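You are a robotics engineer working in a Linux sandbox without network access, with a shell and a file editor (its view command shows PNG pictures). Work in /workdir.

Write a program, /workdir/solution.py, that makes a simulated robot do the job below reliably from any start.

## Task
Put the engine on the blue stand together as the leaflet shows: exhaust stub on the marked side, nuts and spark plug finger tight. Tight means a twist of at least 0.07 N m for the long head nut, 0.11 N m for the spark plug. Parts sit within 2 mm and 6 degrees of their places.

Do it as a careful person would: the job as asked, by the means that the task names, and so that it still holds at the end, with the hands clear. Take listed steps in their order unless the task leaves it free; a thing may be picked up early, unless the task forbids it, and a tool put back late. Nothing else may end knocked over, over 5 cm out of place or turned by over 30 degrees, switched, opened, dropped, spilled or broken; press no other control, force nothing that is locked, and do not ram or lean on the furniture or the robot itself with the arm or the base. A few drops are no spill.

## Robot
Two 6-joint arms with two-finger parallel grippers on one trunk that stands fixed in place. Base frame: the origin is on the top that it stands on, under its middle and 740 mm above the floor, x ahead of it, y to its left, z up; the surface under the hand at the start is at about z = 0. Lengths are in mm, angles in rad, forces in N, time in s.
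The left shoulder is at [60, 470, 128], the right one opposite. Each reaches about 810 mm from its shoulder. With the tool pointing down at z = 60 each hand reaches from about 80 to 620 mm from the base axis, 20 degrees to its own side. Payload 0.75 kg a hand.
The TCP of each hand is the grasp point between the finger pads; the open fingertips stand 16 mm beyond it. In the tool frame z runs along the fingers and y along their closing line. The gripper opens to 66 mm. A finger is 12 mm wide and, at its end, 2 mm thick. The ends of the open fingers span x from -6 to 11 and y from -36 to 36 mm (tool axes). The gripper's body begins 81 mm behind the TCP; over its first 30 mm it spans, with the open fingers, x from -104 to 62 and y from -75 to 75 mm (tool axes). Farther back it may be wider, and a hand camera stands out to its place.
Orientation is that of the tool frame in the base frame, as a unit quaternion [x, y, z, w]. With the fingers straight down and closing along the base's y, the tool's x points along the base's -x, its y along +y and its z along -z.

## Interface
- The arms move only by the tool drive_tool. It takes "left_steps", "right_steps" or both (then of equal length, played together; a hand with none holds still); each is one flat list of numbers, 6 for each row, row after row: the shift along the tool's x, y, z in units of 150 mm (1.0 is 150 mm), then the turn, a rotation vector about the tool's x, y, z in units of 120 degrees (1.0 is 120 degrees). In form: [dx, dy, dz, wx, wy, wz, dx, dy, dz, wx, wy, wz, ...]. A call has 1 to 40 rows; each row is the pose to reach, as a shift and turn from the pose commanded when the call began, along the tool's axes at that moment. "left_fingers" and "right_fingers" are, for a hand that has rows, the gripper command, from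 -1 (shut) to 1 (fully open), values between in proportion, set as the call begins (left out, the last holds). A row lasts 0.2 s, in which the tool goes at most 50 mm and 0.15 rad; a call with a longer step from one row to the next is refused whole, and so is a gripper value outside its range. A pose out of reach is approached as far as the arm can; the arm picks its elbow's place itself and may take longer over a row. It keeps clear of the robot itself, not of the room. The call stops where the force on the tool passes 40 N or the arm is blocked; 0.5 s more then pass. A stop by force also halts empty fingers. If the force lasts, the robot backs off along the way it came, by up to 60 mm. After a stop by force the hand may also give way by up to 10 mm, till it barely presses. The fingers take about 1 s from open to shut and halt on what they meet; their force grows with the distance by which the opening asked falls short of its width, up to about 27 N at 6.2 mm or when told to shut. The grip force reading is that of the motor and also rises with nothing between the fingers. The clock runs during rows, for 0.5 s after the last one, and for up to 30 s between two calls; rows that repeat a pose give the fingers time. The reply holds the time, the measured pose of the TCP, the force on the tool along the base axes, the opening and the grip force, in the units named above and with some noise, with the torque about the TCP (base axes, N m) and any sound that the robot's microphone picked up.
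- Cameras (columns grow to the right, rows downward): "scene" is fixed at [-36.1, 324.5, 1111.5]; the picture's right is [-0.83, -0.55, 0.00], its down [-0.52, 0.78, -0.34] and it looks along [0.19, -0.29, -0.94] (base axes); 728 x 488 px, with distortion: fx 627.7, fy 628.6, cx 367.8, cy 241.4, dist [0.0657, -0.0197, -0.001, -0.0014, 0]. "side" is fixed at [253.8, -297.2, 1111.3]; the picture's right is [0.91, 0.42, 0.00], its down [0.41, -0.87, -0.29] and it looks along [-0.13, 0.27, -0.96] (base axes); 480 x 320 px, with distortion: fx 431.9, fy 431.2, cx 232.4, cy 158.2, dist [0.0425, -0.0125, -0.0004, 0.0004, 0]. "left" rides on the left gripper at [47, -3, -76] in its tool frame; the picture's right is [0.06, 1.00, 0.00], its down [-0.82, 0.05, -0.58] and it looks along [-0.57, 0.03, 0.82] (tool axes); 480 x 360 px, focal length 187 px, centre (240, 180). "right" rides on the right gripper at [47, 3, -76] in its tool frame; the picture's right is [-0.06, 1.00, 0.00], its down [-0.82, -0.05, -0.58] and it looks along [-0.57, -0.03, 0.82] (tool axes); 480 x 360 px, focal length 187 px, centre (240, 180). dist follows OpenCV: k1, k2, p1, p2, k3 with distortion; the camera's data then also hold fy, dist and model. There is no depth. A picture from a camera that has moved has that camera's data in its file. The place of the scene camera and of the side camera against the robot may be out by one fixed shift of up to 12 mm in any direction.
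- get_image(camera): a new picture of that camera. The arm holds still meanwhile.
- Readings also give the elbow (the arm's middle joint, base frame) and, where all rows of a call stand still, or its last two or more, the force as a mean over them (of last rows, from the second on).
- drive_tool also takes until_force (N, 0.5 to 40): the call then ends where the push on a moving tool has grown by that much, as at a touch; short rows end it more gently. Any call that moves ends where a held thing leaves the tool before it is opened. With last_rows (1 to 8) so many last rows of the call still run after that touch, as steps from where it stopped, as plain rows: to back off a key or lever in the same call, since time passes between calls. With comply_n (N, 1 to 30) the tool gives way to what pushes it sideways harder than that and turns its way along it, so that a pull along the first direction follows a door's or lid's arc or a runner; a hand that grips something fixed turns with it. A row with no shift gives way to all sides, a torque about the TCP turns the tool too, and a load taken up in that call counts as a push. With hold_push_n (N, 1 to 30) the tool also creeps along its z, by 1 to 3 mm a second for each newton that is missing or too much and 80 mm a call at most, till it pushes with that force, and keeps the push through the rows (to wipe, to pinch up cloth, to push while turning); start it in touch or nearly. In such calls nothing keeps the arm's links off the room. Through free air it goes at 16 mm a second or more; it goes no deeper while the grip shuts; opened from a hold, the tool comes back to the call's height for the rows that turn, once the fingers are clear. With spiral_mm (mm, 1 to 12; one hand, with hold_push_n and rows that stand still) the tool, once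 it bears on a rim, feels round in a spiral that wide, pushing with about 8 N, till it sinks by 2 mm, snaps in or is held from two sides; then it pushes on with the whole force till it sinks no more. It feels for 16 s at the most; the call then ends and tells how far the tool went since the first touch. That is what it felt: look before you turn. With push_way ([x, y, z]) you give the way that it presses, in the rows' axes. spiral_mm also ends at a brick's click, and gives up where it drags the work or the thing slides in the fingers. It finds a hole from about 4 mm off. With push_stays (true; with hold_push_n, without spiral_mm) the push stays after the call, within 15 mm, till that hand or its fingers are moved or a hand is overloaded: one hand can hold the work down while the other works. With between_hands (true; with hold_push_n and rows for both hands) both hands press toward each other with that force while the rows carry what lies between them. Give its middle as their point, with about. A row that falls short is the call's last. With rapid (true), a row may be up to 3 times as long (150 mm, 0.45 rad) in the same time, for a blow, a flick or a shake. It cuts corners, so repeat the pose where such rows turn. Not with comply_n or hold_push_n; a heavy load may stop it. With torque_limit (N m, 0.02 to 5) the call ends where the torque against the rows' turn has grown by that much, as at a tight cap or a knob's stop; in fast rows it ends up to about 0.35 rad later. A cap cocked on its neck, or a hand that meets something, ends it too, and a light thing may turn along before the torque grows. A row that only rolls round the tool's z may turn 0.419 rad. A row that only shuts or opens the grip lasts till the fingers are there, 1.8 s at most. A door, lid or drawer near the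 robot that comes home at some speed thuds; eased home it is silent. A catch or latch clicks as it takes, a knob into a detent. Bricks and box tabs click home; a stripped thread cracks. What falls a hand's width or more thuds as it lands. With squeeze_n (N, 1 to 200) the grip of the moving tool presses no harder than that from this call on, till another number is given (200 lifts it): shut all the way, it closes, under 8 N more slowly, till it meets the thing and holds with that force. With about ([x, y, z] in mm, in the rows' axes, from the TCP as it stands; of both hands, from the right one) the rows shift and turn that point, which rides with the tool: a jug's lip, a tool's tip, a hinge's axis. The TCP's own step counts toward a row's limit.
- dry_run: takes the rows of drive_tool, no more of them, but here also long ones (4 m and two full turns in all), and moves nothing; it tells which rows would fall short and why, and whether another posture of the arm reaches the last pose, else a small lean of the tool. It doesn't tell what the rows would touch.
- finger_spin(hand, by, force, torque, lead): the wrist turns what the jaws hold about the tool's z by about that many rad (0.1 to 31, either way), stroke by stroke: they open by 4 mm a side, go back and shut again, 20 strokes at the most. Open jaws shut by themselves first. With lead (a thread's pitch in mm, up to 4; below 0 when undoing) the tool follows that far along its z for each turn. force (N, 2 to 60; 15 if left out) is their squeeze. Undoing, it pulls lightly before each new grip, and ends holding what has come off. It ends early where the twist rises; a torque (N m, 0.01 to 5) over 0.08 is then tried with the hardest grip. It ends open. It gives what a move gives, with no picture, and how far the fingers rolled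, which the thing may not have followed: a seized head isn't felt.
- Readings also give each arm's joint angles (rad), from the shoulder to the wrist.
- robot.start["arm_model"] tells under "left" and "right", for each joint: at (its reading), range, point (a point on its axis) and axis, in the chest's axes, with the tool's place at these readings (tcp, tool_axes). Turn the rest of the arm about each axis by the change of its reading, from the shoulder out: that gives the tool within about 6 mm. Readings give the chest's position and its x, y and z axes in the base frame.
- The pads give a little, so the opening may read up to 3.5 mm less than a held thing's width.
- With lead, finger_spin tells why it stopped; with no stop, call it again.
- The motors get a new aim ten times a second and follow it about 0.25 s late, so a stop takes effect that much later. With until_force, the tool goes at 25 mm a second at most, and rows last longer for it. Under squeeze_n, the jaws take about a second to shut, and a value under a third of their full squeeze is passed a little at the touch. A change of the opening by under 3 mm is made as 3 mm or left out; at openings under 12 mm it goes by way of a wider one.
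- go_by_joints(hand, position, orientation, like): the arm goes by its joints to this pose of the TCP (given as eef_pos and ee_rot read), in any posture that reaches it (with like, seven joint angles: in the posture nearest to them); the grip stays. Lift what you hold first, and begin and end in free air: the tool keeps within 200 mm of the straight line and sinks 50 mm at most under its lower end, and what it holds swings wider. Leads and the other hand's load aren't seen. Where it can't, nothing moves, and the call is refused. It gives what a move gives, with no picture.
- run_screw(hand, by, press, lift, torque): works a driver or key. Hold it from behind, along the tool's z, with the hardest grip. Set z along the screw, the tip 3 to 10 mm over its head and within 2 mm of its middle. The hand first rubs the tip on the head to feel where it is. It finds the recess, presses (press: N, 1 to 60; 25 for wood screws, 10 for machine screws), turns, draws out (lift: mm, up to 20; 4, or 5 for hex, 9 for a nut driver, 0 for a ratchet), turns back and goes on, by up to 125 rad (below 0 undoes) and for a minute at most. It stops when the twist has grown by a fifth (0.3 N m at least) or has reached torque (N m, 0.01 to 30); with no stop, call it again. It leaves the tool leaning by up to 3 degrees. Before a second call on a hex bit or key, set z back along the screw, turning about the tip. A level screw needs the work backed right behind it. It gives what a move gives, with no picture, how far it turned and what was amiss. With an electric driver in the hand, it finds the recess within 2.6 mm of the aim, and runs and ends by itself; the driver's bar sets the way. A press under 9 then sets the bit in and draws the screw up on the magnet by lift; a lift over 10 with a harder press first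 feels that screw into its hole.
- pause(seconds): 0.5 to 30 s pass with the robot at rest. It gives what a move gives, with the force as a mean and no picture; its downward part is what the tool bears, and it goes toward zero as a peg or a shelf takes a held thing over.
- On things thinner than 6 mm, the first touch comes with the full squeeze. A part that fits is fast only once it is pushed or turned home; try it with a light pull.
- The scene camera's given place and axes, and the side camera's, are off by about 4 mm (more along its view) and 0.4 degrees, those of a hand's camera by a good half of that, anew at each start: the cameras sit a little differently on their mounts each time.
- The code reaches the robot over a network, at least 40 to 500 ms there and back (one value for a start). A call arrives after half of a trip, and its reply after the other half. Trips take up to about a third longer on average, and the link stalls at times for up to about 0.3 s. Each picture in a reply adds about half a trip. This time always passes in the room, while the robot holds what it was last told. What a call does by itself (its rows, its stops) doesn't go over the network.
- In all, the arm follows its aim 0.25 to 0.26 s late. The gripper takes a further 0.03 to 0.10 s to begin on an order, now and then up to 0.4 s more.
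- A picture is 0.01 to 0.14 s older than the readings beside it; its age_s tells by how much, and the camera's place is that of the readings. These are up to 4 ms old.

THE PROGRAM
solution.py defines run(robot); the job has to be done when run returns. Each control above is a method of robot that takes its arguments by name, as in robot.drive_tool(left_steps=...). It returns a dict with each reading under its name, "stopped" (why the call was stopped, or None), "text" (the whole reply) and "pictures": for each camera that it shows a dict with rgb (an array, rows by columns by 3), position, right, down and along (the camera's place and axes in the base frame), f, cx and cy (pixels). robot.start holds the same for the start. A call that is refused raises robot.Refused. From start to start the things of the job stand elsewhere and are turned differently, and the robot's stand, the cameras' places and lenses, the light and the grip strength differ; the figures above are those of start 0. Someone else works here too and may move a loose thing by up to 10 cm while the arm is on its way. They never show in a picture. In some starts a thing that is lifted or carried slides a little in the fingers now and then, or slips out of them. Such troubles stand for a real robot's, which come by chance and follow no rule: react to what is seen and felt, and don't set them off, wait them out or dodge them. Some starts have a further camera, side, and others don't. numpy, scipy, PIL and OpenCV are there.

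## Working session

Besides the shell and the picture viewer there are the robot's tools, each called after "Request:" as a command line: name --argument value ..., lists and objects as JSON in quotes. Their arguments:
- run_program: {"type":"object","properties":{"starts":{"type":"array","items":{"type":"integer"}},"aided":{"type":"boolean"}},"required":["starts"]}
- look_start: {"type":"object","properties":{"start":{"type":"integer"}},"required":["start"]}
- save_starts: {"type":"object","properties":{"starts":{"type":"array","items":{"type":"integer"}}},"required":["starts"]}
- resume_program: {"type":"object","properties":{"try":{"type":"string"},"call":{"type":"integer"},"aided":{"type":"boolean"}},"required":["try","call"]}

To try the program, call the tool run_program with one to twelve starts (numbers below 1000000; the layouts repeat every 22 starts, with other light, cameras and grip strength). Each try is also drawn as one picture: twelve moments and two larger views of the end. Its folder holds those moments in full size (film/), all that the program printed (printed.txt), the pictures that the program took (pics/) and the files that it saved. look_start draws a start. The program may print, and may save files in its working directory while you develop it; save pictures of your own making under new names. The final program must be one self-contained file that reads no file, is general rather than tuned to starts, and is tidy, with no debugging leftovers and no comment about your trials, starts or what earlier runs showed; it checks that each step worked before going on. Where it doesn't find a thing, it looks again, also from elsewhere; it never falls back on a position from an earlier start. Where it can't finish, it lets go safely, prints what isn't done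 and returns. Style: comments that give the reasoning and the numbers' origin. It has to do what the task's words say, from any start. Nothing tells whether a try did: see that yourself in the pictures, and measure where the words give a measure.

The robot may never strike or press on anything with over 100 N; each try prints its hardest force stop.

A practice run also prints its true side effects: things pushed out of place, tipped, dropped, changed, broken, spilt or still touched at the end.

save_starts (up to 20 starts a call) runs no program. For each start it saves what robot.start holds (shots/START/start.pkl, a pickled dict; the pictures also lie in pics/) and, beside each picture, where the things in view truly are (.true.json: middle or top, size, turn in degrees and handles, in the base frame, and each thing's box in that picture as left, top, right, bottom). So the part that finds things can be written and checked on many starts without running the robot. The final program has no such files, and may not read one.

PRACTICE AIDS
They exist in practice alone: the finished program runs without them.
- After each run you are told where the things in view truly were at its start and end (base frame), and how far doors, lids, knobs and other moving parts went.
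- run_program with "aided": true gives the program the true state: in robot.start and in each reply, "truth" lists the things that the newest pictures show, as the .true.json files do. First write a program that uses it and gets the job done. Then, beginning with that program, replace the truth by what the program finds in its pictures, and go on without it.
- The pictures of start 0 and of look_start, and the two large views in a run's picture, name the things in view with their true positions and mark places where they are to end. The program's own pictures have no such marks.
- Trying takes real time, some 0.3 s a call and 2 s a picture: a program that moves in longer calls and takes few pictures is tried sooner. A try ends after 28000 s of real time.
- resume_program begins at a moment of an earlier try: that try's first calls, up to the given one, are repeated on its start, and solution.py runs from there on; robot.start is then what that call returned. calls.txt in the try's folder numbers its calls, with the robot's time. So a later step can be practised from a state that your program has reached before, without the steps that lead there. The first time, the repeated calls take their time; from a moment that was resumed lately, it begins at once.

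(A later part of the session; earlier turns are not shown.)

```bash
cd /workdir; cat dev/hooks.py dev/full.py dev/build.py
```

```text
# ---- development hooks
import pickle, resource, os, time, traceback, zlib
np.set_printoptions(suppress=True, linewidth=220, precision=2)
T0 = time.time()
CAP = 4200


class Tap:
    def __init__(s, robot, calls=0):
        s._r, s.start, s.Refused, s.calls, s.t, s.log = robot, robot.start, robot.Refused, calls, 0, []

    def __getattr__(s, name):
        f = getattr(s._r, name)
        def g(**kw):
            if time.time() - T0 > CAP:
                raise KeyboardInterrupt
            r = f(**kw)
            s.calls += 1
            s.t = r.get('time_s', s.t)
            s.log.append((s.calls, name, kw, {k: v for k, v in r.items() if k != 'pictures'}))
            if r.get('stopped') or any(w in r['text'] for w in ('sound', 'reach', 'hear', 'thud', 'click', 'crack')):
                print('   #%d %s:' % (s.calls, name), {k: v for k, v in kw.items() if 'steps' not in k}, r.get('stopped'), '|', ' '.join(l for l in r['text'].split('\n') if not l.startswith(('left_', 'right_', 'chest', 'stopped', 'time_s')) and 'joints allow' not in l)[:400])
            return r
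        return g


def state(job_or_world):
    w = getattr(job_or_world, 'world', job_or_world)
    return dict(parent=dict(w.parent), value={k: v.copy() for k, v in w.value.items()}, slot=dict(w.slot), cov=w.cov.copy(), last_q=dict(w.last_q),
                arms={s: {k: (v.copy() if hasattr(v, 'copy') else v) for k, v in vars(a).items() if k not in ('robot', 'reply')} for s, a in w.arms.items()})


def restore(w, st):
    for k in ('parent', 'value', 'slot', 'cov', 'last_q'):
        setattr(w, k, st[k])
    for s, a in w.arms.items():
        vars(a).update(st['arms'][s])


TAP = [None]
LOOKS = []
def flush_looks():
    with open('looks.pkl', 'ab') as f:
        while LOOKS:
            f.write(pickle.dumps(LOOKS.pop(0)))

_see = World.see
def see(self, view, camera, name, others=(), **kw):
    before = inv(self.where(camera)) @ self.where(name)
    if not LOOKS or getattr(view, 'rec', None) is not LOOKS[-1]:
        flush_looks()
        st = state(self); st['cov'] = st['cov'].astype(np.float32)
        view.call = getattr(view, 'call', TAP[0].calls)
        view.rec = dict(call=view.call, sum=int(view.rgb.sum()), camera=camera, before=st, focal=view.focal, centre=view.centre, dist=view.dist, seen=[])
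        LOOKS.append(view.rec)
    share = _see(self, view, camera, name, others, **kw)
    after = inv(self.where(camera)) @ self.where(name)
    view.rec['seen'].append((name, list(others), share))
    view.rec['after'] = {k: v.copy() for k, v in self.value.items()}, dict(self.parent)
    if name not in SIDES or share < .6:
        d = untwist(inv(before) @ after) / spread(1, 1)
        print('   #%d see %s %s%s %.2f moved %s' % (TAP[0].calls, camera[0], name, '+' * bool(others), share, d))
    return share
World.see = see

_drive = Arm.drive
def drive(self, rows, *a, **kw):
    q0 = self.q
    r = _drive(self, rows, *a, **kw)
    A, B, C = (links(self.side, q)[1] for q in (q0, rows[-1], self.q))
    print('   #%d t%.0f %s n%d by %s miss %s dq %s F %s' % (TAP[0].calls, TAP[0].t, self.side[0], len(rows), B[:3, 3] - A[:3, 3], C[:3, 3] - B[:3, 3], self.q - rows[-1], self.force))
    return r
Arm.drive = drive

_fingers = Arm.fingers
def fingers(self, width, *a, **kw):
    A = links(self.side, self.q)[1]
    r = _fingers(self, width, *a, **kw)
    print('   #%d t%.0f %s fingers %.1f -> %.1f force %.1f moved %s' % (TAP[0].calls, TAP[0].t, self.side[0], width, self.width, self.reply[self.side + '_grasp_force'], links(self.side, self.q)[1][:3, 3] - A[:3, 3]))
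    return r
Arm.fingers = fingers


SEATS = [seat for step in STEPS for seat in step]


def mark(job, label):
    print('== mark', label, 'call', TAP[0].calls, 't', TAP[0].t, 'real %.0f cpu %.0f' % (time.time() - T0, time.process_time()), time.strftime('%H:%M:%S'), flush=True)
    own = dict(calibrated=job.calibrated, fitted={SEATS.index(s): n for s, n in job.fitted.items()}, tight=[SEATS.index(s) for s in job.tight], shares=job.scout.shares, fixed=job.scout.fixed)
    st = state(job); st['cov'] = st['cov'].astype(np.float64)
    pickle.dump(dict(state=st, calls=TAP[0].calls, own=own, homes={s: h.home for s, h in job.hands.items()},
                     pictures={s: TAP[0].start['pictures'][s] for s in SIDES}), open('mark_%04d.pkl' % TAP[0].calls, 'wb'))
    pickle.dump(TAP[0].log, open('calls.pkl', 'wb'))


def resumed(robot, blob):
    import base64
    m = pickle.loads(zlib.decompress(base64.b64decode(blob)))
    TAP[0].calls = m['calls']
    robot.start = dict(m['base'], pictures=m['pictures'])
    job = Job(robot)
    restore(job.world, m['state'])
    own = m['own']
    job.calibrated, job.fitted, job.tight = own['calibrated'], {SEATS[k]: n for k, n in own['fitted'].items()}, {SEATS[k] for k in own['tight']}
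    job.scout.shares, job.scout.fixed = own['shares'], own['fixed']
    for s, h in job.hands.items():
        h.home = m['homes'][s]
    return job


def marked(name):
    f = getattr(Job, name)
    def g(self, what):
        mark(self, '%s %s' % (name, '%s %d' % (what.kind, SEATS.index(what)) if isinstance(what, Seat) else getattr(what, 'side', what)))
        return f(self, what)
    setattr(Job, name, g)
for _name in ('fit', 'screw', 'calibrate'):
    marked(_name)


def wrapped(main):
    def run(robot):
        TAP[0] = Tap(robot)
        try:
            main(TAP[0])
        except BaseException:
            print(traceback.format_exc())
        print('calls', TAP[0].calls, 'robot s', TAP[0].t, 'real s %.0f' % (time.time() - T0), 'cpu %.0f' % time.process_time(), 'rss', resource.getrusage(0).ru_maxrss // 1024)
        flush_looks()
        pickle.dump(TAP[0].log, open('calls.pkl', 'wb'))
    return run
_run = run
_stock = Job.take_stock
def take_stock(self, trouble):
    print('== trouble', repr(trouble), 'call', TAP[0].calls, ''.join(traceback.format_tb(trouble.__traceback__)[-3:]))
    for c in ['scene'] + [s for s, h in self.hands.items() if h.away()]:
        TAP[0].get_image(camera=c)
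    return _stock(self, trouble)
Job.take_stock = take_stock
if 'BLOB' in globals():
    _Job = Job
    def main(robot):
        global Job
        job = resumed(robot, BLOB)
        job.scout.survey = lambda: None
        Job = lambda robot: job
        _run(robot)
    run = wrapped(main)
else:
    run = wrapped(_run)
"""build.py [final | exp.py [mark.pkl]]"""
import sys,glob,pickle,zlib,base64
src=''.join(open(f).read() for f in sorted(glob.glob('/workdir/src/*.py')))
if sys.argv[1]!='final':
    src+=open('/workdir/dev/hooks.py').read()
    if len(sys.argv)>2:
        m=pickle.load(open(sys.argv[2],'rb')); b=pickle.load(open('/workdir/shots/0/start.pkl','rb')); b.pop('pictures'); m['base']=b
        src+='\nBLOB=%r\n'%base64.b64encode(zlib.compress(pickle.dumps(m))).decode()
        print('resume at call',m['calls'])
    src+='\n'+open(sys.argv[1]).read()
open('/workdir/solution.py','w').write(src)
compile(src,'solution.py','exec')
```

```bash
cd /workdir; cat src/90_job.py
```

```text
# ------------------------------------------------------------------ the job

class Job:
    """Works through the leaflet; after any trouble it takes stock and goes on from there."""

    def __init__(self, robot):
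        self.robot = robot
        self.world = World({side: Arm(robot, side) for side in SIDES})
        self.hands = {side: Hand(self.world, side) for side in SIDES}
        self.scout = Scout(robot, self.world, self.hands)
        self.calibrated, self.fitted, self.tight = set(), {}, set()
        self.homes, self.lost, self.failed = {}, {}, []

    def use(self, hand):
        """Clear the other arm away; with both at home, check that nothing has been moved."""
        if any(other.away() for other in self.hands.values() if other is not hand):
            self.scout.compare(self.scout.overview())

    def calibrate(self, hand):
        self.use(hand)
        self.scout.calibrate(hand)
        self.calibrated.add(hand.side)

    def best_plan(self, names, seat):
        """Grips that have failed before count less."""
        def merit(plan):
            return plan.merit - 1.5 * sum((old.name, old.hand) == (plan.name, plan.hand) and gap(old.hold, plan.hold)[1] < 25
                                          for old in self.failed)

        plans = (plan for hand in self.hands.values() for name in names for grip in GRIPS[seat.kind]
                 for plan in Planner(hand, name, seat, grip).plans())
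        return max(plans, key=merit, default=None)

    def plan(self, seat):
        """What lies astray goes first; if no one grip brings it to the seat, by way of its old place."""
        world = self.world
        waiting = [name for name in world.things() if kind(name) == seat.kind and name not in self.fitted.values()]
        for name in waiting:
            home = self.homes.setdefault(name, present_seat(world, name))
            if world.parent[name] != home.base or gap(world.value[name], home.place)[0] > 15:
                for goal in (seat, seat, home, home):
                    if plan := self.best_plan([name], goal):
                        return plan
                    if seat.kind in LENGTHS:
                        world.put(name, 'bench', world.where(name) @ shift(0, 0, LENGTHS[seat.kind]) @ turn('y', 180), spread(1.5, 3))
        return self.best_plan(waiting, seat)

    def fit(self, seat):
        plan = self.plan(seat)
        if plan is None:
            raise Trouble(f'no hand reaches both the {seat.kind} and its place')
        print('plan', plan.name, plan.hand.side, plan.seat.base, 'drop %.1f merit %.2f tilt %.0f' % (plan.drop, plan.merit, math.degrees(math.asin(plan.hold[2, 0]))))
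        self.use(plan.hand)
        try:
            sure = Fitting(plan).run()
        except Trouble as trouble:
            self.failed += [] if isinstance(trouble, Lost) else [plan]
            raise
        if not sure:
            raise Lost(plan.name)
        if plan.seat is seat:
            self.fitted[seat] = plan.name
        else:
            del self.homes[plan.name]

    def find(self, name):
        """A part may have fallen into its place or back onto its pin; else it is looked for on the bench."""
        world, scout, spot = self.world, self.scout, self.lost.get(name)
        step = next((step for step in STEPS if any(seat not in self.fitted for seat in step)), [])
        seats = [seat for seat in step if seat.kind == kind(name) and seat not in self.fitted]
        seats += [self.homes[name]] if name in self.homes and name not in STANDING else []
        for seat in seats:
            if spot is not None and math.dist(spot, (world.where(seat.base) @ seat.place)[:2, 3]) < 30:
                sigma = spread((.6, .6, 1.5), (1, 1, 17 if seat.kind in THREADS else 1))
                if scout.confirm(name, seat.base, shift(0, 0, seat.loose) @ seat.place, sigma, spread((.7, .7, 7), (4, 4, 2))):
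                    # What hangs on its studs is taken again if it is heavy; else the next part pushes it home.
                    if seat in step and (name not in STANDING or seat.holds(world.value[name])):
                        self.fitted[seat] = name
                    break
        else:
            scout.search(name) if name in STANDING else scout.comb(name, spot)
        self.lost.pop(name, None)

    def screw(self, seat):
        screwing = Screwing(self.world, self.hands.values(), self.fitted[seat], seat)
        print('stance', screwing.hand.side, round(lean(screwing.slant)), screwing.first, screwing.last)
        self.use(screwing.hand)
        screwing.run()
        self.tight.add(seat)

    def tasks(self):
        """What is still to do, in order: words, action, and what it acts on."""
        for name in dict.fromkeys([*STANDING, *self.lost]):
            if not self.world.known(name):
                yield f'find the {kind(name)}', self.find, name
        for side, hand in self.hands.items():
            if side not in self.calibrated:
                yield f'look at the engine with the {side} hand', self.calibrate, hand
        for step in STEPS:
            yield from ((f'put on a {seat.kind}', self.fit, seat) for seat in step if seat not in self.fitted)
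            yield from ((f'tighten a {seat.kind}', self.screw, seat) for seat in step if seat.kind in THREADS and seat not in self.tight)

    def take_stock(self, trouble):
        """Let go, rise clear, and strike out what can no longer be relied on."""
        world = self.world
        gone = [trouble.name] if isinstance(trouble, Lost) else []
        for name in gone + [name for side in SIDES for name in world.carried_by(side)]:
            if world.known(name):
                self.lost[name] = world.where(name)[:2, 3]
            world.forget(name)
            self.fitted = {seat: other for seat, other in self.fitted.items() if other != name}
        for hand in self.hands.values():
            if hand.away():
                hand.arm.fingers(max(20, hand.arm.width + 8 * hand.arm.gripping()), relax=True)
                hand.back_off()

    def work(self):
        failures = collections.Counter()
        while task := next(self.tasks(), None):
            words, action, what = task
            try:
                action(what)
            except (Trouble, self.robot.Refused) as trouble:
                print(f'Could not {words}: {trouble}.')
                self.take_stock(trouble)
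                failures[what] += 1
                if failures[what] > 3:
                    break


def run(robot):
    job = Job(robot)
    job.scout.survey()
    job.work()
    for hand in job.hands.values():
        with contextlib.suppress(Trouble, robot.Refused):
            hand.go_home()
    left = [words for words, _, _ in job.tasks()]
    print('Not done: ' + '; '.join(left) + '.' if left else 'The engine is together.')
```

```bash
cd /workdir; cat src/10_geom.py src/20_shape.py src/25_parts.py
```

```text
import collections
import contextlib
import dataclasses
import functools
import itertools
import math
import numpy as np
import cv2
from scipy.spatial import ConvexHull
from scipy.spatial.transform import Rotation

# ------------------------------------------------------------------ poses
# A pose is a 4 x 4 matrix; lengths are in mm, angles in degrees unless a
# name or a comment says rad.


def pose(p=(0, 0, 0), R=None):
    T = np.eye(4)
    T[:3, 3] = p
    if R is not None:
        T[:3, :3] = R
    return T


def shift(x=0., y=0., z=0.):
    return pose((x, y, z))


def turn(axis, degrees):
    c, s = math.cos(math.radians(degrees)), math.sin(math.radians(degrees))
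    i, j = {'x': (1, 2), 'y': (2, 0), 'z': (0, 1)}[axis]
    T = np.eye(4)
    T[i, i], T[i, j], T[j, i], T[j, j] = c, -s, s, c
    return T


def inv(T):
    return pose(-T[:3, :3].T @ T[:3, 3], T[:3, :3].T)


def apply(T, points):
    return np.asarray(points, float) @ T[:3, :3].T + T[:3, 3]


def twist(v):
    """The pose of a shift v[:3] and a rotation vector v[3:] (rad)."""
    return pose(v[:3], cv2.Rodrigues(np.array(v[3:], float))[0])


def untwist(T):
    return np.r_[T[:3, 3], Rotation.from_matrix(T[:3, :3]).as_rotvec()]


def gap(A, B):
    """Distance and angle between two poses."""
    v = untwist(inv(A) @ B)
    return np.linalg.norm(v[:3]), math.degrees(np.linalg.norm(v[3:]))


def heading(T):
    return math.degrees(math.atan2(T[1, 0] - T[0, 1], T[0, 0] + T[1, 1]))


def lean(T):
    return math.degrees(math.acos(min(1., T[2, 2])))


def upright(x, y, z=0., yaw=0.):
    return shift(x, y, z) @ turn('z', yaw)


def wrap(angle, period=360.):
    return (angle + period / 2) % period - period / 2


def spread(mm, degrees):
    """Standard deviations of a twist, from one or three numbers each."""
    return np.r_[np.broadcast_to(mm, 3), np.radians(np.broadcast_to(degrees, 3))].astype(float)


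def scatter(sigma, frame):
    """A spread that holds in the given frame, as the columns of its twists in the frame's parent."""
    R, A = frame[:3, :3], np.zeros((6, 6))
    A[:3, :3], A[3:, 3:], A[:3, 3:] = R, R, np.cross(frame[:3, 3], R.T).T
    return A * sigma


def level_spread(T, mm, degrees):
    """The spread of a thing at T that may slide and turn on a level top, in its own frame."""
    return scatter(spread((mm, mm, 0), (0, 0, degrees)), pose(R=T[:3, :3].T))


# ------------------------------------------------------------------ shapes

class Shape:
    """A thing as its visible edges, a few convex solids, and points on their skin.

    An edge point has a place, a direction and a sign: +1 where the picture is
    brighter to the left of the direction (seen from above), -1 where darker,
    0 where that depends on the light. The side of a rod is given by
    the rod's axis and a signed radius, since it moves with the viewpoint.
    """

    def __init__(self, pitch=2.5, brass=False):
        self.pitch, self.brass = pitch, brass
        self.edges = np.zeros((0, 9))
        self.solids = []
        self.skin = np.zeros((0, 3))

    def _add(self, P, D, radius=0., sign=0, weight=1.):
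        D = np.broadcast_to(D, P.shape)
        rest = np.tile([radius, sign, weight], (len(P), 1))
        self.edges = np.vstack([self.edges, np.c_[P, D / np.linalg.norm(D, axis=1)[:, None], rest]])

    def _steps(self, length, least=2):
        n = max(least, int(round(length / self.pitch)))
        return (np.arange(n) + .5) / n

    def line(self, a, b, **kind):
        a, b = np.array(a, float), np.array(b, float)
        self._add(a + np.outer(self._steps(np.linalg.norm(b - a)), b - a), b - a, **kind)

    def circle(self, x, y, z, r, start=0, end=360, **kind):
        span = math.radians(end - start)
        a = math.radians(start) + span * self._steps(span * r, int(span * 2.6))
        self._add(np.c_[x + r * np.cos(a), y + r * np.sin(a), z + 0 * a],
                  np.c_[-np.sin(a), np.cos(a), 0 * a], **kind)

    def outline(self, hx, hy, r, z, x=0., y=0., **kind):
        """A level rectangle of half sizes hx, hy with corners of radius r."""
        for k, (sx, sy) in enumerate(((1, 1), (-1, 1), (-1, -1), (1, -1))):
            if r > 0:
                self.circle(x + sx * (hx - r), y + sy * (hy - r), z, r, 90 * k, 90 * k + 90, **kind)
        for s in (1, -1):
            self.line((x + s * hx, y - s * (hy - r), z), (x + s * hx, y + s * (hy - r), z), **kind)
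            self.line((x + s * (hx - r), y + s * hy, z), (x - s * (hx - r), y + s * hy, z), **kind)

    def rod(self, x, y, r, z0, z1, solid=True, **kind):
        for s in (1, -1):
            self.line((x, y, z0), (x, y, z1), radius=s * r, **kind)
        if solid:
            self.block(r, r, r, z0, z1, x, y)

    def block(self, hx, hy, r, z0, z1, x=0., y=0., place=np.eye(4)):
        """A solid with the plan of outline(), as planes n.p + d <= 0."""
        a = np.radians(np.arange(0, 360, 22.5 if r else 90))
        nx, ny = np.cos(a), np.sin(a)
        reach = abs(nx) * (hx - r) + abs(ny) * (hy - r) + r * .985 + nx * x + ny * y
        planes = np.vstack([np.c_[nx, ny, 0 * a, -reach], [0, 0, 1, -z1], [0, 0, -1, z0]])
        self.solids.append(planes @ inv(place))
        corners = [(x + sx * (hx - r) + r * c, y + sy * (hy - r) + r * s)
                   for sx, sy in ((1, 1), (-1, 1), (-1, -1), (1, -1)) for c, s in ((sx, 0), (0, sy))]
        posts = [np.linspace((*c, z0), (*c, z1), 2 + int((z1 - z0) / 15)) for c in set(corners)]
        self.skin = np.vstack([self.skin, apply(place, np.vstack(posts))])

    def hull(self, corners):
        """A convex solid from its corners."""
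        corners = np.array(corners, float)
        hull = ConvexHull(corners)
        self.solids.append(np.unique(hull.equations.round(4), axis=0))
        seams = {tuple(sorted(face[[k, k - 1]])) for face in hull.simplices for k in range(3)}
        points = [np.linspace(corners[i], corners[j], 2 + int(math.dist(corners[i], corners[j]) / 15)) for i, j in seams]
        self.skin = np.vstack([self.skin, np.unique(np.vstack(points).round(1), axis=0)])

    def join(self, other, T=np.eye(4)):
        e = other.edges.copy()
        e[:, :3], e[:, 3:6] = apply(T, e[:, :3]), e[:, 3:6] @ T[:3, :3].T
        self.edges = np.vstack([self.edges, e])
        self.solids += other.placed(T)
        self.skin = np.vstack([self.skin, apply(T, other.skin)])
        return self

    def placed(self, T):
        back = inv(T)
        return [planes @ back for planes in self.solids]


def hidden(points, solids, margin=.3):
    """Which points (camera frame) lie behind one of the solids, each shrunk by margin."""
    out = np.zeros(len(points), bool)
    for planes in solids:
        rate, at_eye = points @ planes[:, :3].T, planes[:, 3] + margin
        cross = -at_eye / np.where(abs(rate) < 1e-9, 1e-9, rate)
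        enter = np.where(rate <= -1e-9, cross, 0).max(1)
        leave = np.where(rate > -1e-9, cross, 1).min(1)
        out |= enter < np.minimum(leave, 1)
    return out


def stacked(solids):
    """Solids as one array, filled up with copies of their first planes."""
    most = max(map(len, solids))
    return np.array([np.vstack([p, np.repeat(p[:1], most - len(p), 0)]) for p in solids], np.float32)


def distance(points, solids):
    """From the nearest point to the nearest of the stacked solids; never overrated, below 0 inside."""
    if not len(points) or not len(solids):
        return math.inf
    return float((solids @ np.c_[points, np.ones(len(points))].T.astype(np.float32)).max(1).min())


# ------------------------------------------------------------------ the parts
# All sizes were measured by fitting these outlines to close pictures of the parts.
# Every loose part has its origin in the middle of its underside.

STUDS = [(24, 24), (-24, -24), (-24, 24), (24, -24)]
DOWEL_STUDS = [(-24, 24), (24, -24)]      # the two with a counterbore (leaflet, step 2)
DECK = 119.                               # height of the crankcase's deck above the bench
STUD_TOP = 102.8                          # above the deck, like all heights on the engine
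CYLINDER_HEIGHT, HEAD_HEIGHT = 78., 22.
SPIGOT = 11.                              # the cylinder's collar below its flange sinks into the crankcase
STUB = shift(0, 0, 25) @ turn('x', 90)    # the exhaust stub's axis (z) in the cylinder


def crankcase_shape():
    """Origin in the middle of the deck; x points away from the marked side, y to the flywheel."""
    s = Shape(2.5)
    s.outline(36, 34, 8.2, 0)
    s.block(36, 34, 8.2, -40, 0)
    s.circle(0, 0, 0, 23.5, sign=-1)
    for x, y in STUDS:
        s.rod(x, y, 3.2, 1, 84.2)
        s.rod(x, y, 3.45, 84.2, STUD_TOP - 2, weight=2)
        s.circle(x, y, 84.2, 3.45)
        s.circle(x, y, STUD_TOP, 2.2)
        s.block(2.2, 2.2, 2.2, 84, STUD_TOP, x, y)
    for x, y in DOWEL_STUDS:
        s.circle(x, y, 0, 6.55, sign=-1)
    s.rod(0, 0, 20, 14.8, 50.5)
    s.circle(0, 0, 52.7, 18)
    s.circle(0, 0, 14.8, 20)
    s.block(18, 18, 18, 15, 52.7)
    s.outline(85, 75, 0, 5 - DECK, x=25, weight=.4)
    s.block(85, 75, 0, -DECK, 5 - DECK, x=25)
    s.block(50, 50, 50, -36, 52, place=shift(0, 0, -60) @ turn('x', 90))
    s.block(45, 45, 45, -70, -40, place=shift(0, 0, -60) @ turn('x', 90))
    s.block(45, 44, 8, -DECK, -35, x=58)
    return s


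def gasket_shape(bore, hole):
    s = Shape(2)
    s.outline(32, 32, 7.7, .5)
    s.circle(0, 0, .5, bore)
    for x, y in STUDS:
        s.circle(x, y, .5, hole)
    # It hides next to nothing, so it needs no solid, but it mustn't be carried into a stud.
    s.skin = s.edges[::2, :3]
    return s


def cylinder_shape():
    s = Shape(2)
    top = CYLINDER_HEIGHT
    s.outline(35, 46, 14.5, top)
    s.circle(0, 0, top, 20, sign=-1)
    for x, y in STUDS:
        s.circle(x, y, top, 4.35, sign=-1, weight=2)
    # The fins repeat every 7 mm and would match at the wrong level, so only the flange is drawn below.
    s.block(35, 46, 14.5, 33, top)
    s.outline(33, 33, 8, SPIGOT, weight=.5)
    s.block(33, 33, 8, SPIGOT, SPIGOT + 6)
    s.block(28, 28, 8, SPIGOT, 33)
    s.block(23, 23, 23, 0, SPIGOT)
    s.block(9.5, 9.5, 9.5, 28, 56, place=STUB)
    return s


def head_shape():
    s = Shape(2)
    top = HEAD_HEIGHT
    for x, y, hole, boss in [(0, 0, 6.95, 12.6)] + [(x, y, 3.95, 8.55) for x, y in STUDS]:
        s.circle(x, y, top, hole, sign=-1, weight=2)
        s.circle(x, y, top, boss, sign=1, weight=2)
        s.block(boss, boss, boss, 8, top, x, y)
    for k in range(-4, 5):
        half = 35.4 if abs(k) == 4 else 44.8
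        s.outline(1.03, half, 0, top - .7, x=8.3 * k, sign=1, weight=.4)
        s.block(1.03, half, 0, 8, top - .7, x=8.3 * k)
    s.outline(35, 46, 14.4, 8.25, weight=.5)
    s.block(35, 46, 14.4, 0, 8.25)
    return s


def add_hexagon(s, flats, z0, z1):
    """A hexagonal prism with two of its flats facing x."""
    a = np.radians(30 + 60 * np.arange(7))
    corners = np.c_[np.cos(a), np.sin(a)] * flats / math.sqrt(3)
    for p, q in zip(corners[:-1], corners[1:]):
        s.line((*p, z1), (*q, z1))
        s.line((*p, z0), (*q, z0))
        s.line((*p, z0), (*p, z1))
    s.hull([(*p, z) for p in corners[:6] for z in (z0, z1)])


def nut_shape():
    s = Shape(1.2, brass=True)
    add_hexagon(s, 11, 0, 19.5)
    s.circle(0, 0, 19.5, 3.4, sign=-1, weight=2)
    return s


def dowel_shape():
    s = Shape(1.2, brass=True)
    s.rod(0, 0, 4.7, 0, 15)
    s.circle(0, 0, 0, 4.7)
    s.circle(0, 0, 15, 4.7)
    s.circle(0, 0, 15, 3.5, sign=-1)
    return s


def washer_shape():
    s = Shape(1.2)
    s.circle(0, 0, 2, 7.05)
    s.circle(0, 0, 2, 3.7)
    s.block(7, 7, 7, .3, 2)
    return s


def plug_shape():
    s = Shape(1.5)
    s.circle(0, 0, 2.6, 7)
    s.rod(0, 0, 7, 2.6, 11)
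    s.block(9.3, 9.3, 9.3, 12.4, 20.7)
    add_hexagon(s, 20.6, 20.7, 31.3)
    s.circle(0, 0, 31.3, 8.7)
    s.block(6.5, 6.5, 6.5, 31.3, 36)
    s.rod(0, 0, 6.1, 36, 46)
    s.rod(0, 0, 5.5, 46, 59.5)
    s.circle(0, 0, 62.3, 2.4)
    s.rod(0, 0, 2.4, 62.3, 66)
    s.block(2.4, 2.4, 2.4, 66, 72.4)
    s.circle(0, 0, 72.4, 2, weight=2)
    return s


def board_shape():
    """The bare parts board with its washer posts and the plug's socket."""
    s = Shape(3)
    s.outline(102, 80, 0, 12, sign=1)
    s.block(102, 80, 0, 0, 12)
    for x in (-75, -25, 25, 75):
        s.rod(x, -5, 5.5, 12, 21)
    s.rod(60, -55, 13.9, 12, 28.4)
    s.circle(60, -55, 12, 13.9)
    s.circle(60, -55, 28.4, 13.9)
    return s


def rest_shape():
    s = Shape(4)
    s.outline(100, 42, 0, 12, sign=1, weight=.7)
    s.block(100, 42, 0, 0, 12)
    for x, y in itertools.product((-52, 52), (-28, 28)):
        s.block(20, 3, 0, 12, 20.7, x, y)
    return s


def leaflet_shape():
    """A tent of card that faces its own -y."""
    s = Shape(8)
    face = [(-210, -96.5, 0), (210, -96.5, 0), (210, 0, 265), (-210, 0, 265)]
    for k, weight in enumerate((2, 1, .3, 1)):
        s.line(face[k], face[(k + 1) % 4], sign=1, weight=weight)
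    s.hull(face + [(-210, 96.5, 0), (210, 96.5, 0)])
    return s


@functools.lru_cache(maxsize=None)
def gripper_shape(width):
    """In the tool frame. The fingers' edges were fitted to the hand cameras' pictures at many widths."""
    s = Shape(2.5)
    for side in (1, -1):
        def at(points):
            return [(x, side * (y + width / 2), z) for x, y, z in points]
        s.line(*at([(8.9, -.1, 16.1), (.3, -.1, 16)]), sign=-side)
        s.line(*at([(-1.5, 0, 14.4), (-22.6, 5.9, -43.6)]), sign=-side)
        s.line(*at([(8.7, 2.3, 16), (16.2, 18.2, -21)]), sign=side)
        waist = [(-14.4, 3.7, -21), (15.5, 3.7, -21), (16, 17.8, -21), (-14.4, 17.8, -21)]
        s.hull(at([(9.2, 0, 15.8), (-.9, 0, 15.8), (8.4, 1.9, 15.8), (-.9, 1.9, 15.8)] + waist))
        s.hull(at(waist + [(x, y, z) for x, z in ((27, -45), (-24, -50), (22, -81), (-22, -81)) for y in (6.5, 24)]))
    s.block(24, 75, 0, -112, -81)                     # rail
    s.block(32, 32, 0, -230, -112)                    # motor and wrist
    s.hull([(x, y, z) for x, z in ((-24, -115), (-24, -150), (-105, -100), (-105, -125), (-75, -150)) for y in (-23, 23)])  # bracket
    return s


def camera_shape():
    """The hand camera's housing; apart from the gripper, since it mustn't hide its own view."""
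    s = Shape()
    s.hull([(x, y, z) for x, z in ((40, -76), (62, -72), (62, -105), (24, -105), (24, -90)) for y in (-14, 14)])
    return s


@functools.lru_cache(maxsize=None)
def robot_shape():
    """The mast and the arms' feet, in the base frame."""
    s = Shape()
    s.block(48, 48, 48, 0, 60)
    s.block(24, 24, 24, 60, 560)
    for y in (470, -470):
        s.block(105, 105, 70, 0, 25, 60, y)
        s.block(55, 55, 40, 25, 175, 60, y)
    return s


SHAPES = {'crankcase': crankcase_shape(), 'board': board_shape(), 'rest': rest_shape(), 'leaflet': leaflet_shape(),
          'dowel': dowel_shape(), 'base gasket': gasket_shape(24.1, 5.45), 'cylinder': cylinder_shape(),
          'head gasket': gasket_shape(20.5, 4.2), 'head': head_shape(), 'washer': washer_shape(),
          'nut': nut_shape(), 'plug': plug_shape()}

# Where the small parts wait on the board and the gaskets on their rest.
ON_BOARD = ([('dowel', upright(x, -55, 12)) for x in (-75, -25)]
            + [('washer', upright(x, -5, 21.2)) for x in (-75, -25, 25, 75)]
            + [('nut', upright(x, 45, 12)) for x in (-75, -25, 25, 75)]
            + [('plug', upright(60, -55, 16))])
ON_REST = [('base gasket', upright(-52, 0, 21)), ('head gasket', upright(52, 0, 21))]
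```

```bash
cd /workdir; cat src/40_arm.py src/50_world.py
```

```text
# ------------------------------------------------------------------ the arms
# Link sizes and joint ranges are those of robot.start["arm_model"].

SIDES = {'left': -1, 'right': 1}
DOWN = turn('y', 180)
UPPER_ARM, FOREARM, HAND = math.hypot(60, 300), 300., 200.
ELBOW_BEND = math.degrees(math.atan2(60, 300))
# The robot won't swing an arm past 76.3 degrees toward its mast. The other limits leave room for the
# lead against friction and keep off the stretched elbow and the straight wrist.
LOWEST = np.array([-60, -95, 22, -170, 10, -173])
HIGHEST = np.array([75.6, 66, 174, 170, 124.5, 173])


def links(side, q):
    """Elbow and tool frames at the joint angles q."""
    s = SIDES[side]
    elbow = shift(60, -470 * s, 128) @ turn('z', s * q[0]) @ turn('y', q[1]) @ shift(60, 0, 300) @ turn('y', q[2] - 90)
    wrist = elbow @ shift(FOREARM) @ turn('x', s * q[3]) @ turn('y', q[4]) @ turn('x', s * q[5])
    return elbow, wrist @ shift(HAND) @ turn('y', 90)


def joints(side, T):
    """The joint angles for a tool pose, elbow up; out of reach they give a stretched elbow."""
    s = SIDES[side]
    w = T[:3, 3] - HAND * T[:3, 2] - (60, -470 * s, 128)
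    bend = math.acos(np.clip((w @ w - UPPER_ARM ** 2 - FOREARM ** 2) / (2 * UPPER_ARM * FOREARM), -1, 1))
    rise = math.atan2(math.hypot(w[0], w[1]), w[2]) - math.atan2(FOREARM * math.sin(bend), UPPER_ARM + FOREARM * math.cos(bend))
    swing, rise, bend = np.degrees([math.atan2(w[1], w[0]), rise, bend])
    M = (turn('z', swing) @ turn('y', rise + bend - 90)).T[:3, :3] @ (T @ turn('y', -90))[:3, :3]
    wrist = np.degrees([s * math.atan2(M[1, 0], -M[2, 0]), math.acos(np.clip(M[0, 0], -1, 1)), s * math.atan2(M[0, 1], M[0, 2])])
    return np.r_[s * swing, rise - ELBOW_BEND, bend + ELBOW_BEND, wrist]


def slack(q):
    """Degrees to the nearest limit."""
    return float(min((q - LOWEST).min(), (HIGHEST - q).min()))


def paced(side, path, mm=34., degrees=5.7):
    """A path of joint angles cut into rows of even length, without its start."""
    path = np.vstack([np.linspace(a, b, 2 + int(abs(b - a).max() / 3), endpoint=False) for a, b in zip(path, path[1:])] + [path[-1]])
    tools = [links(side, q)[1] for q in path]
    rows = np.cumsum([0] + [max(np.divide(gap(a, b), (mm, degrees))) + 1e-9 for a, b in zip(tools, tools[1:])])
    marks = np.linspace(0, rows[-1], 1 + math.ceil(rows[-1]))[1:]
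    return np.stack([np.interp(marks, rows, joint) for joint in path.T], 1)


def burden(q):
    """Shoulder and elbow sag and rub in step with the levers of what they carry; 1 at middle reach."""
    upper, fore = np.radians([q[1], q[1] + q[2]])
    reach = 60 * math.cos(upper) + 300 * math.sin(upper) + FOREARM * math.sin(fore)
    return np.array([1, max(.4, (reach + 40) / 370), max(.5, math.sin(fore)), 1, 1, 1])


def jacobian(side, q):
    """The tool's twist in the base frame for one degree of each joint."""
    back = inv(links(side, q)[1])
    return np.stack([untwist(links(side, q + step)[1] @ back) / 1e-3 for step in np.eye(6) * 1e-3], 1)


class Arm:
    """One arm as its motors know it.

    A joint comes to rest at its aim, plus a sag, less its friction in the way
    that it last moved. The rows count from the robot's own aim, which it never
    tells and which a stop changes. A Kalman filter learns all three from each
    move through free air.
    """

    # In degrees, from stepping the joints to and fro: the mean sag, how far it varies with the posture,
    # and how the joints scatter from call to call.
    SAG = np.array([0, .95, .6, 0, 0, 0])
    SAG_SPREAD = np.array([.15, .25, .25, .15, .2, .2])
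    SCATTER = np.array([.1, .12, .16, .15, .17, .17])

    def __init__(self, robot, side):
        self.robot, self.side = robot, side
        self.read(robot.start)
        self.sag, self.friction = self.SAG, np.array([.3, .5, .42, .12, .1, .25])
        self.doubt = np.diag(np.r_[self.SAG_SPREAD, [.1] * 6, [0] * 6] ** 2)
        self.halt(.3)

    def read(self, reply):
        def get(name):
            return reply[self.side + '_' + name]
        self.reply, self.stopped = reply, reply['stopped'] or 'out of reach' in reply['text'] and 'out of reach'
        tool = pose(get('eef_pos'), Rotation.from_quat(get('ee_rot')).as_matrix())
        self.q, self.width, self.force = joints(self.side, tool), get('grip_width'), np.array(get('contact_force'))
        self.twist = float(tool[:3, 2] @ get('torque'))

    def aim_for(self, q):
        return q - burden(q) * (self.sag - self.friction * self.way)

    def halt(self, degrees=.8):
        """A stop moves the robot's own aim to about where the arm is."""
        self.way, self.odd = np.zeros(6), False
        self.aim = self.aim_for(self.q)
        self.doubt[12:] = self.doubt[:, 12:] = 0
        self.distrust(degrees)

    def distrust(self, degrees):
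        ways = jacobian(self.side, self.q) * degrees
        self.doubt[12:, 12:] += ways @ ways.T

    def send(self, aims, **options):
        """Drive through the aims, 20 rows a call so that no turn nears half a circle."""
        aims = np.vstack([paced(self.side, step, 45, 8) for step in zip([self.aim, *aims], aims)])
        for k in range(0, len(aims), 20):
            back = inv(links(self.side, self.aim)[1])
            rows = [untwist(back @ links(self.side, a)[1]) / spread(150, 120) for a in aims[k:k + 20]]
            self.read(self.robot.drive_tool(**{self.side + '_steps': np.ravel(rows).tolist()}, **options))
            self.aim = aims[k:k + 20][-1]
            if self.stopped:
                self.halt()
                return False
        return True

    def drive(self, rows, dwell=1, free=True, **options):
        """Follow rows of joint readings; free says that nothing is expected to hold the arm back."""
        start, passed, aims = self.q, self.q, []
        for row in rows:
            # A joint changes its way once it has to go back by more than the readings' grain.
            moves = abs(row - passed) > .05
            self.way = np.where(moves, np.sign(row - passed), self.way)
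            passed = np.where(moves, row, passed)
            aims.append(self.aim_for(row))
        done = self.send(np.array(aims + aims[-1:] * dwell), **options)
        if done and free:
            self.learn(rows[-1], abs(rows[-1] - start).max())
        return done

    def learn(self, goal, travel):
        keep = math.exp(-.02 - travel / 100)
        self.sag = self.SAG + keep * (self.sag - self.SAG)
        self.doubt[:6] *= keep
        self.doubt[:, :6] *= keep
        self.doubt[:12, :12] += np.diag(np.r_[(1 - keep ** 2) * self.SAG_SPREAD ** 2, [min(.04, .002 * travel) ** 2] * 6])
        load, miss = burden(goal), self.q - self.aim - burden(goal) * (self.sag - self.friction * self.way)
        H = np.hstack([np.diag(load), np.diag(-load * self.way), np.linalg.inv(jacobian(self.side, self.aim))])
        # Near the stretched elbow, half a millimetre of reach is a large turn of three joints.
        stretch = np.array([0, .06, .12, 0, .06, 0]) / math.sin(math.radians(goal[2] - ELBOW_BEND) / 2)
        noise = np.diag(self.SCATTER ** 2 + stretch ** 2 + (self.way == 0) * (load * self.friction) ** 2)
        if miss @ np.linalg.solve(H @ self.doubt @ H.T + noise, miss) > 40:
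            # Once, on a short way, the hand may have met something; else the robot's aim lies elsewhere.
            if travel < 15 and not self.odd:
                self.odd = True
                return
            self.distrust(abs(miss).max() / 2)
        gain = self.doubt @ H.T @ np.linalg.inv(H @ self.doubt @ H.T + noise)
        step, self.doubt, self.odd = gain @ miss, self.doubt - gain @ H @ self.doubt, False
        self.doubt = (self.doubt + self.doubt.T) / 2
        self.sag, self.friction = self.sag + step[:6], np.clip(self.friction + step[6:12], 0, 1.2)
        self.aim = self.aim + H[:, 12:] @ step[12:]

    def gripping(self):
        return self.reply[self.side + '_grasp_force'] > 5

    def fingers(self, width, relax=False):
        """The command runs from -1 (shut) to 1 (66 mm).

        With relax, the joints drop their lead against friction, which would make them creep when shaken.
        """
        if relax:
            self.way = np.zeros(6)
        self.send([self.aim_for(self.q) if relax else self.aim], **{self.side + '_fingers': float(np.clip(width / 33 - 1, -1, 1))})

    def roll(self, degrees, pace=23., **options):
        """Turn the tool about its own z with the last joint alone, which may go 24 degrees a row."""
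        steps = np.linspace(0, degrees, 1 + math.ceil(abs(degrees) / pace))[1:]
        rows = [(0, 0, 0, 0, 0, step / 120) for step in [*steps, degrees]]
        before, sign = self.q[5], SIDES[self.side]
        self.read(self.robot.drive_tool(**{self.side + '_steps': np.ravel(rows).tolist()}, **options))
        self.way[5], self.aim = np.sign(degrees) * sign, self.aim + np.eye(6)[5] * degrees * sign
        if self.stopped:
            self.halt()
        return (self.q[5] - before) * sign


# ------------------------------------------------------------------ what is where

# The hand cameras in the tool frame: the mean of their given places over many pictures.
MOUNTS = {'left': twist([47.2, -2.8, -75.85, -.4896, -.4626, 1.4591]),
          'right': twist([47.2, 2.8, -75.85, -.4684, -.4975, 1.5748])}
# How far the joints stray from reading + offset (degrees): what a fit of many hand pictures leaves over.
PLAY = np.array([.06, .08, .08, .15, .15, .15])


def kind(name):
    return name.rstrip(' 0123456789')


class World:
    """One Kalman filter over all that is uncertain, fed with pictures.

    The readings miss the hand by several degrees, but by nearly constant
    offsets of the joints. So the filter holds these offsets, a small play that
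    changes as the arm moves, the cameras' mounts, and the pose of each thing
    on what carries it: the bench, another thing or a hand.
    """

    def __init__(self, arms):
        self.arms = arms
        self.parent, self.value, self.slot = {}, {}, {}
        self.cov = np.zeros((0, 0))
        self.last_q = {side: arm.q for side, arm in arms.items()}
        for side in arms:
            self.put(side + ' offset', None, np.zeros(6), [.6, .6, .6, 2.6, 2.6, 2.6])
            self.put(side + ' play', None, np.zeros(6), PLAY)
            self.put(side + ' camera', side, MOUNTS[side], spread((1.2, 1.2, 4), .25))

    def put(self, name, parent, value, sigma):
        """Start an estimate anew."""
        if name not in self.slot:
            self.slot[name] = slice(len(self.cov), len(self.cov) + 6)
            self.cov = np.pad(self.cov, (0, 6))
        self.parent[name], self.value[name] = parent, value
        self.cov[self.slot[name]] = self.cov[:, self.slot[name]] = 0
        self.loosen(name, sigma)

    def loosen(self, name, sigma):
        ways = sigma if np.ndim(sigma) == 2 else np.diag(sigma)
        self.cov[self.slot[name], self.slot[name]] += ways @ ways.T

    def hand_over(self, name, parent, sigma):
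        self.put(name, parent, inv(self.where(parent)) @ self.where(name), sigma)

    def forget(self, name):
        self.parent[name] = None

    def follow(self):
        """The play is renewed within about 15 degrees of a joint's travel."""
        for side, arm in self.arms.items():
            keep, s = math.exp(-.02 - abs(arm.q - self.last_q[side]).max() / 15), self.slot[side + ' play']
            self.value[side + ' play'] = self.value[side + ' play'] * keep
            self.cov[s] *= keep
            self.cov[:, s] *= keep
            self.loosen(side + ' play', PLAY * math.sqrt(1 - keep ** 2))
            self.last_q[side] = arm.q

    def error(self, side):
        return self.value[side + ' offset'] + self.value[side + ' play']

    def where(self, name):
        if name == 'bench':
            return np.eye(4)
        if name in SIDES:
            return links(name, self.arms[name].q + self.error(name))[1]
        return self.where(self.parent[name]) @ self.value[name]

    def reading_for(self, side, T):
        """What the joints read when the tool truly is at T."""
        return joints(side, T) - self.error(side)

    def chain(self, name):
        if name in SIDES:
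            return [name + ' offset', name + ' play']
        return [] if name == 'bench' else [name] + self.chain(self.parent[name])

    def known(self, name):
        return name == 'bench' or name in SIDES or bool(name) and self.known(self.parent.get(name))

    def things(self):
        return [name for name in self.parent if kind(name) in SHAPES and self.known(name)]

    def carried_by(self, name):
        return [n for n, parent in self.parent.items() if parent == name and kind(n) in SHAPES]

    def shape(self, name, others=()):
        """The shape of a thing or gripper in its own frame, joined with some that it carries."""
        own = gripper_shape(self.arms[name].width) if name in SIDES else SHAPES[kind(name)]
        whole = Shape(brass=own.brass).join(own)
        for other in others:
            whole.join(SHAPES[kind(other)], self.value[other])
        return whole

    def covers(self, camera, skip):
        """The solids that may hide something, in the camera's frame."""
        back = inv(self.where(camera))
        solids = robot_shape().placed(back)
        for name in set(self.things() + list(SIDES)) - set(skip):
            solids += self.shape(name).placed(back @ self.where(name))
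        return solids

    def landmarks(self):
        """What is fixed or fitted, and large enough to tell where a hand is."""
        return ['crankcase'] + [name for name in ('cylinder', 'head') if self.parent.get(name) == 'crankcase']

    def level(self, x, y, under):
        """The highest top at a spot that lies under the given height."""
        heights = np.arange(0, under, .5)
        points = np.c_[0 * heights + x, 0 * heights + y, heights, 0 * heights + 1]
        inside = np.any([(planes @ points.T).max(0) <= 0 for planes in self.covers('bench', SIDES)], 0)
        return heights[inside].max(initial=0)

    def nudge(self, name, step):
        old = self.value[name]
        self.value[name] = old + step if old.ndim == 1 else old @ twist(step)
        return old

    def expect(self, camera, name):
        """A thing's pose in a camera, and its derivative by the filter's state."""
        T = inv(self.where(camera)) @ self.where(name)
        H = np.zeros((6, len(self.cov)))
        for key in set(self.chain(camera)) ^ set(self.chain(name)):
            for k, step in enumerate(np.eye(6) * 1e-5):
                old = self.nudge(key, step)
                H[:, self.slot[key].start + k] = untwist(inv(T) @ inv(self.where(camera)) @ self.where(name)) / 1e-5
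                self.value[key] = old
        return T, H

    def see(self, view, camera, name, others=(), least=.4, jump=None):
        """Look for a thing (as one with others) where it should be, and take in what shows.

        Gives the share of its edges that were found; under least, nothing is taken in.
        jump is the spread of a larger move that the thing may have made.
        """
        shape, covers = self.shape(name, others), self.covers(camera, [name, *others])
        prior, H = self.expect(camera, name)

        def fit():
            # The last term stands for the errors of the shape itself, which more pictures don't remove.
            cov = H @ self.cov @ H.T + np.diag(spread(.1, .1) ** 2)
            return (*view.find(shape, prior, cov, covers), cov)

        T, share, info, cov = fit()
        if jump is not None and share < .55:
            before = self.cov.copy()
            self.loosen(name, jump)
            # Mere freedom gains up to 0.1 on other things' edges; a true jump gains 0.2 or more.
            if (wide := fit())[1] > max(least + .05, share + .15):
                T, share, info, cov = wide
            else:
                self.cov = before
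        if share >= least:
            gain = self.cov @ H.T @ np.linalg.inv(cov)
            step = gain @ untwist(inv(prior) @ T)
            for key, s in self.slot.items():
                self.nudge(key, step[s])
            self.cov -= gain @ (cov - np.linalg.inv(info)) @ gain.T
            self.cov = (self.cov + self.cov.T) / 2
        return share


# The bench stands in a corner of the room, and the robot may stand at its very end: keep 10 mm off the
# nearest that the walls can then be.
RIGHT_WALL, BACK_WALL = -578., 570.


class Room:
    """The room for one arm to move in, as the world is believed to be now."""

    def __init__(self, world, side, width, skip=(), laden=True):
        self.world, self.side = world, side
        self.hand = camera_shape().join(gripper_shape(width))
        held = world.carried_by(side)
        for name in held if laden else ():
            self.hand.join(SHAPES[kind(name)], world.value[name])
        self.hand_solids = stacked(self.hand.solids)
        scene = Shape().join(robot_shape())
        for name in set(world.things() + list(SIDES)) - {side, *held, *skip}:
            scene.join(world.shape(name), world.where(name))
        self.solids, self.skin = stacked(scene.solids), scene.skin

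    def around(self, T):
        """Clearance of the gripper, and what it holds, at the true tool pose T."""
        middle = apply(T, (0, 0, -80))
        solids = self.solids[(self.solids @ np.r_[middle, 1]).max(1) < 200]
        near = self.skin[np.linalg.norm(self.skin - middle, axis=1) < 200]
        own = apply(T, self.hand.skin)
        walls = min(own[:, 2].min(), own[:, 1].min() - RIGHT_WALL, BACK_WALL - own[:, 0].max())
        return min(walls, distance(own, solids), distance(apply(inv(T), near), self.hand_solids))

    def at(self, q):
        """Clearance of the hand, the forearm (30 mm from its axis) and the upper arm's knee at joint readings q."""
        q = q + self.world.error(self.side)
        elbow, tool = links(self.side, q)
        forearm = apply(elbow, np.linspace((0, 0, 0), (FOREARM, 0, 0), 10))
        knee = apply(elbow @ turn('y', 90 - q[2]), (-60, 0, 0))
        # The knee is 70 mm wide and stands out by 15 mm. A third of the usual margins will do for it.
        corner = knee[1] - 35 * abs(math.cos(math.radians(q[0]))) - 15 * abs(math.sin(math.radians(q[0])))
        return min(self.around(tool), distance(forearm, self.solids) - 30, 3 * (corner - RIGHT_WALL))

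    def route(self, a, b, margin=22.):
        """Rows from a to b that keep the margin (near the ends, what can be had there), or None.

        Straight lines in joint angles never pass a limit. Detours lift the arm at shoulder or elbow.
        """
        ends = [(links(self.side, q)[1], self.at(q)) for q in (a, b)]

        def clear(path):
            for q in paced(self.side, path, 14, 5):
                T = links(self.side, q)[1]
                if self.at(q) < min([margin] + [.6 * room - .5 + .1 * gap(T, end)[0] for end, room in ends]):
                    return False
            return True

        def lifted(q, mm):
            up = joints(self.side, shift(0, 0, mm) @ links(self.side, q)[1])
            return np.clip(up if slack(up) > 0 else q - np.array([0, mm / 8, 0, 0, 0, 0]), LOWEST, HIGHEST)

        chance = np.random.default_rng(0)
        paths = [[a, b]] + [[a, lifted(a, i), lifted(b, j), b] for i in (0, 40, 100, 180, 280) for j in (0, 40, 100, 180, 280)]
        for _ in range(150):
            up, down = lifted(a, chance.uniform(0, 150)), lifted(b, chance.uniform(0, 150))
            between = (up + down) / 2 + chance.normal((-10, -10, -10, 0, 0, 0), (15, 15, 15, 15, 15, 40))
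            paths.append([a, up, np.clip(between, LOWEST, HIGHEST), down, b])
        paths.sort(key=lambda path: np.abs(np.diff(path, axis=0) * (2, 2, 2, 1, 1, 1)).max(1).sum())
        return next((paced(self.side, path) for path in paths if clear(path)), None)
```

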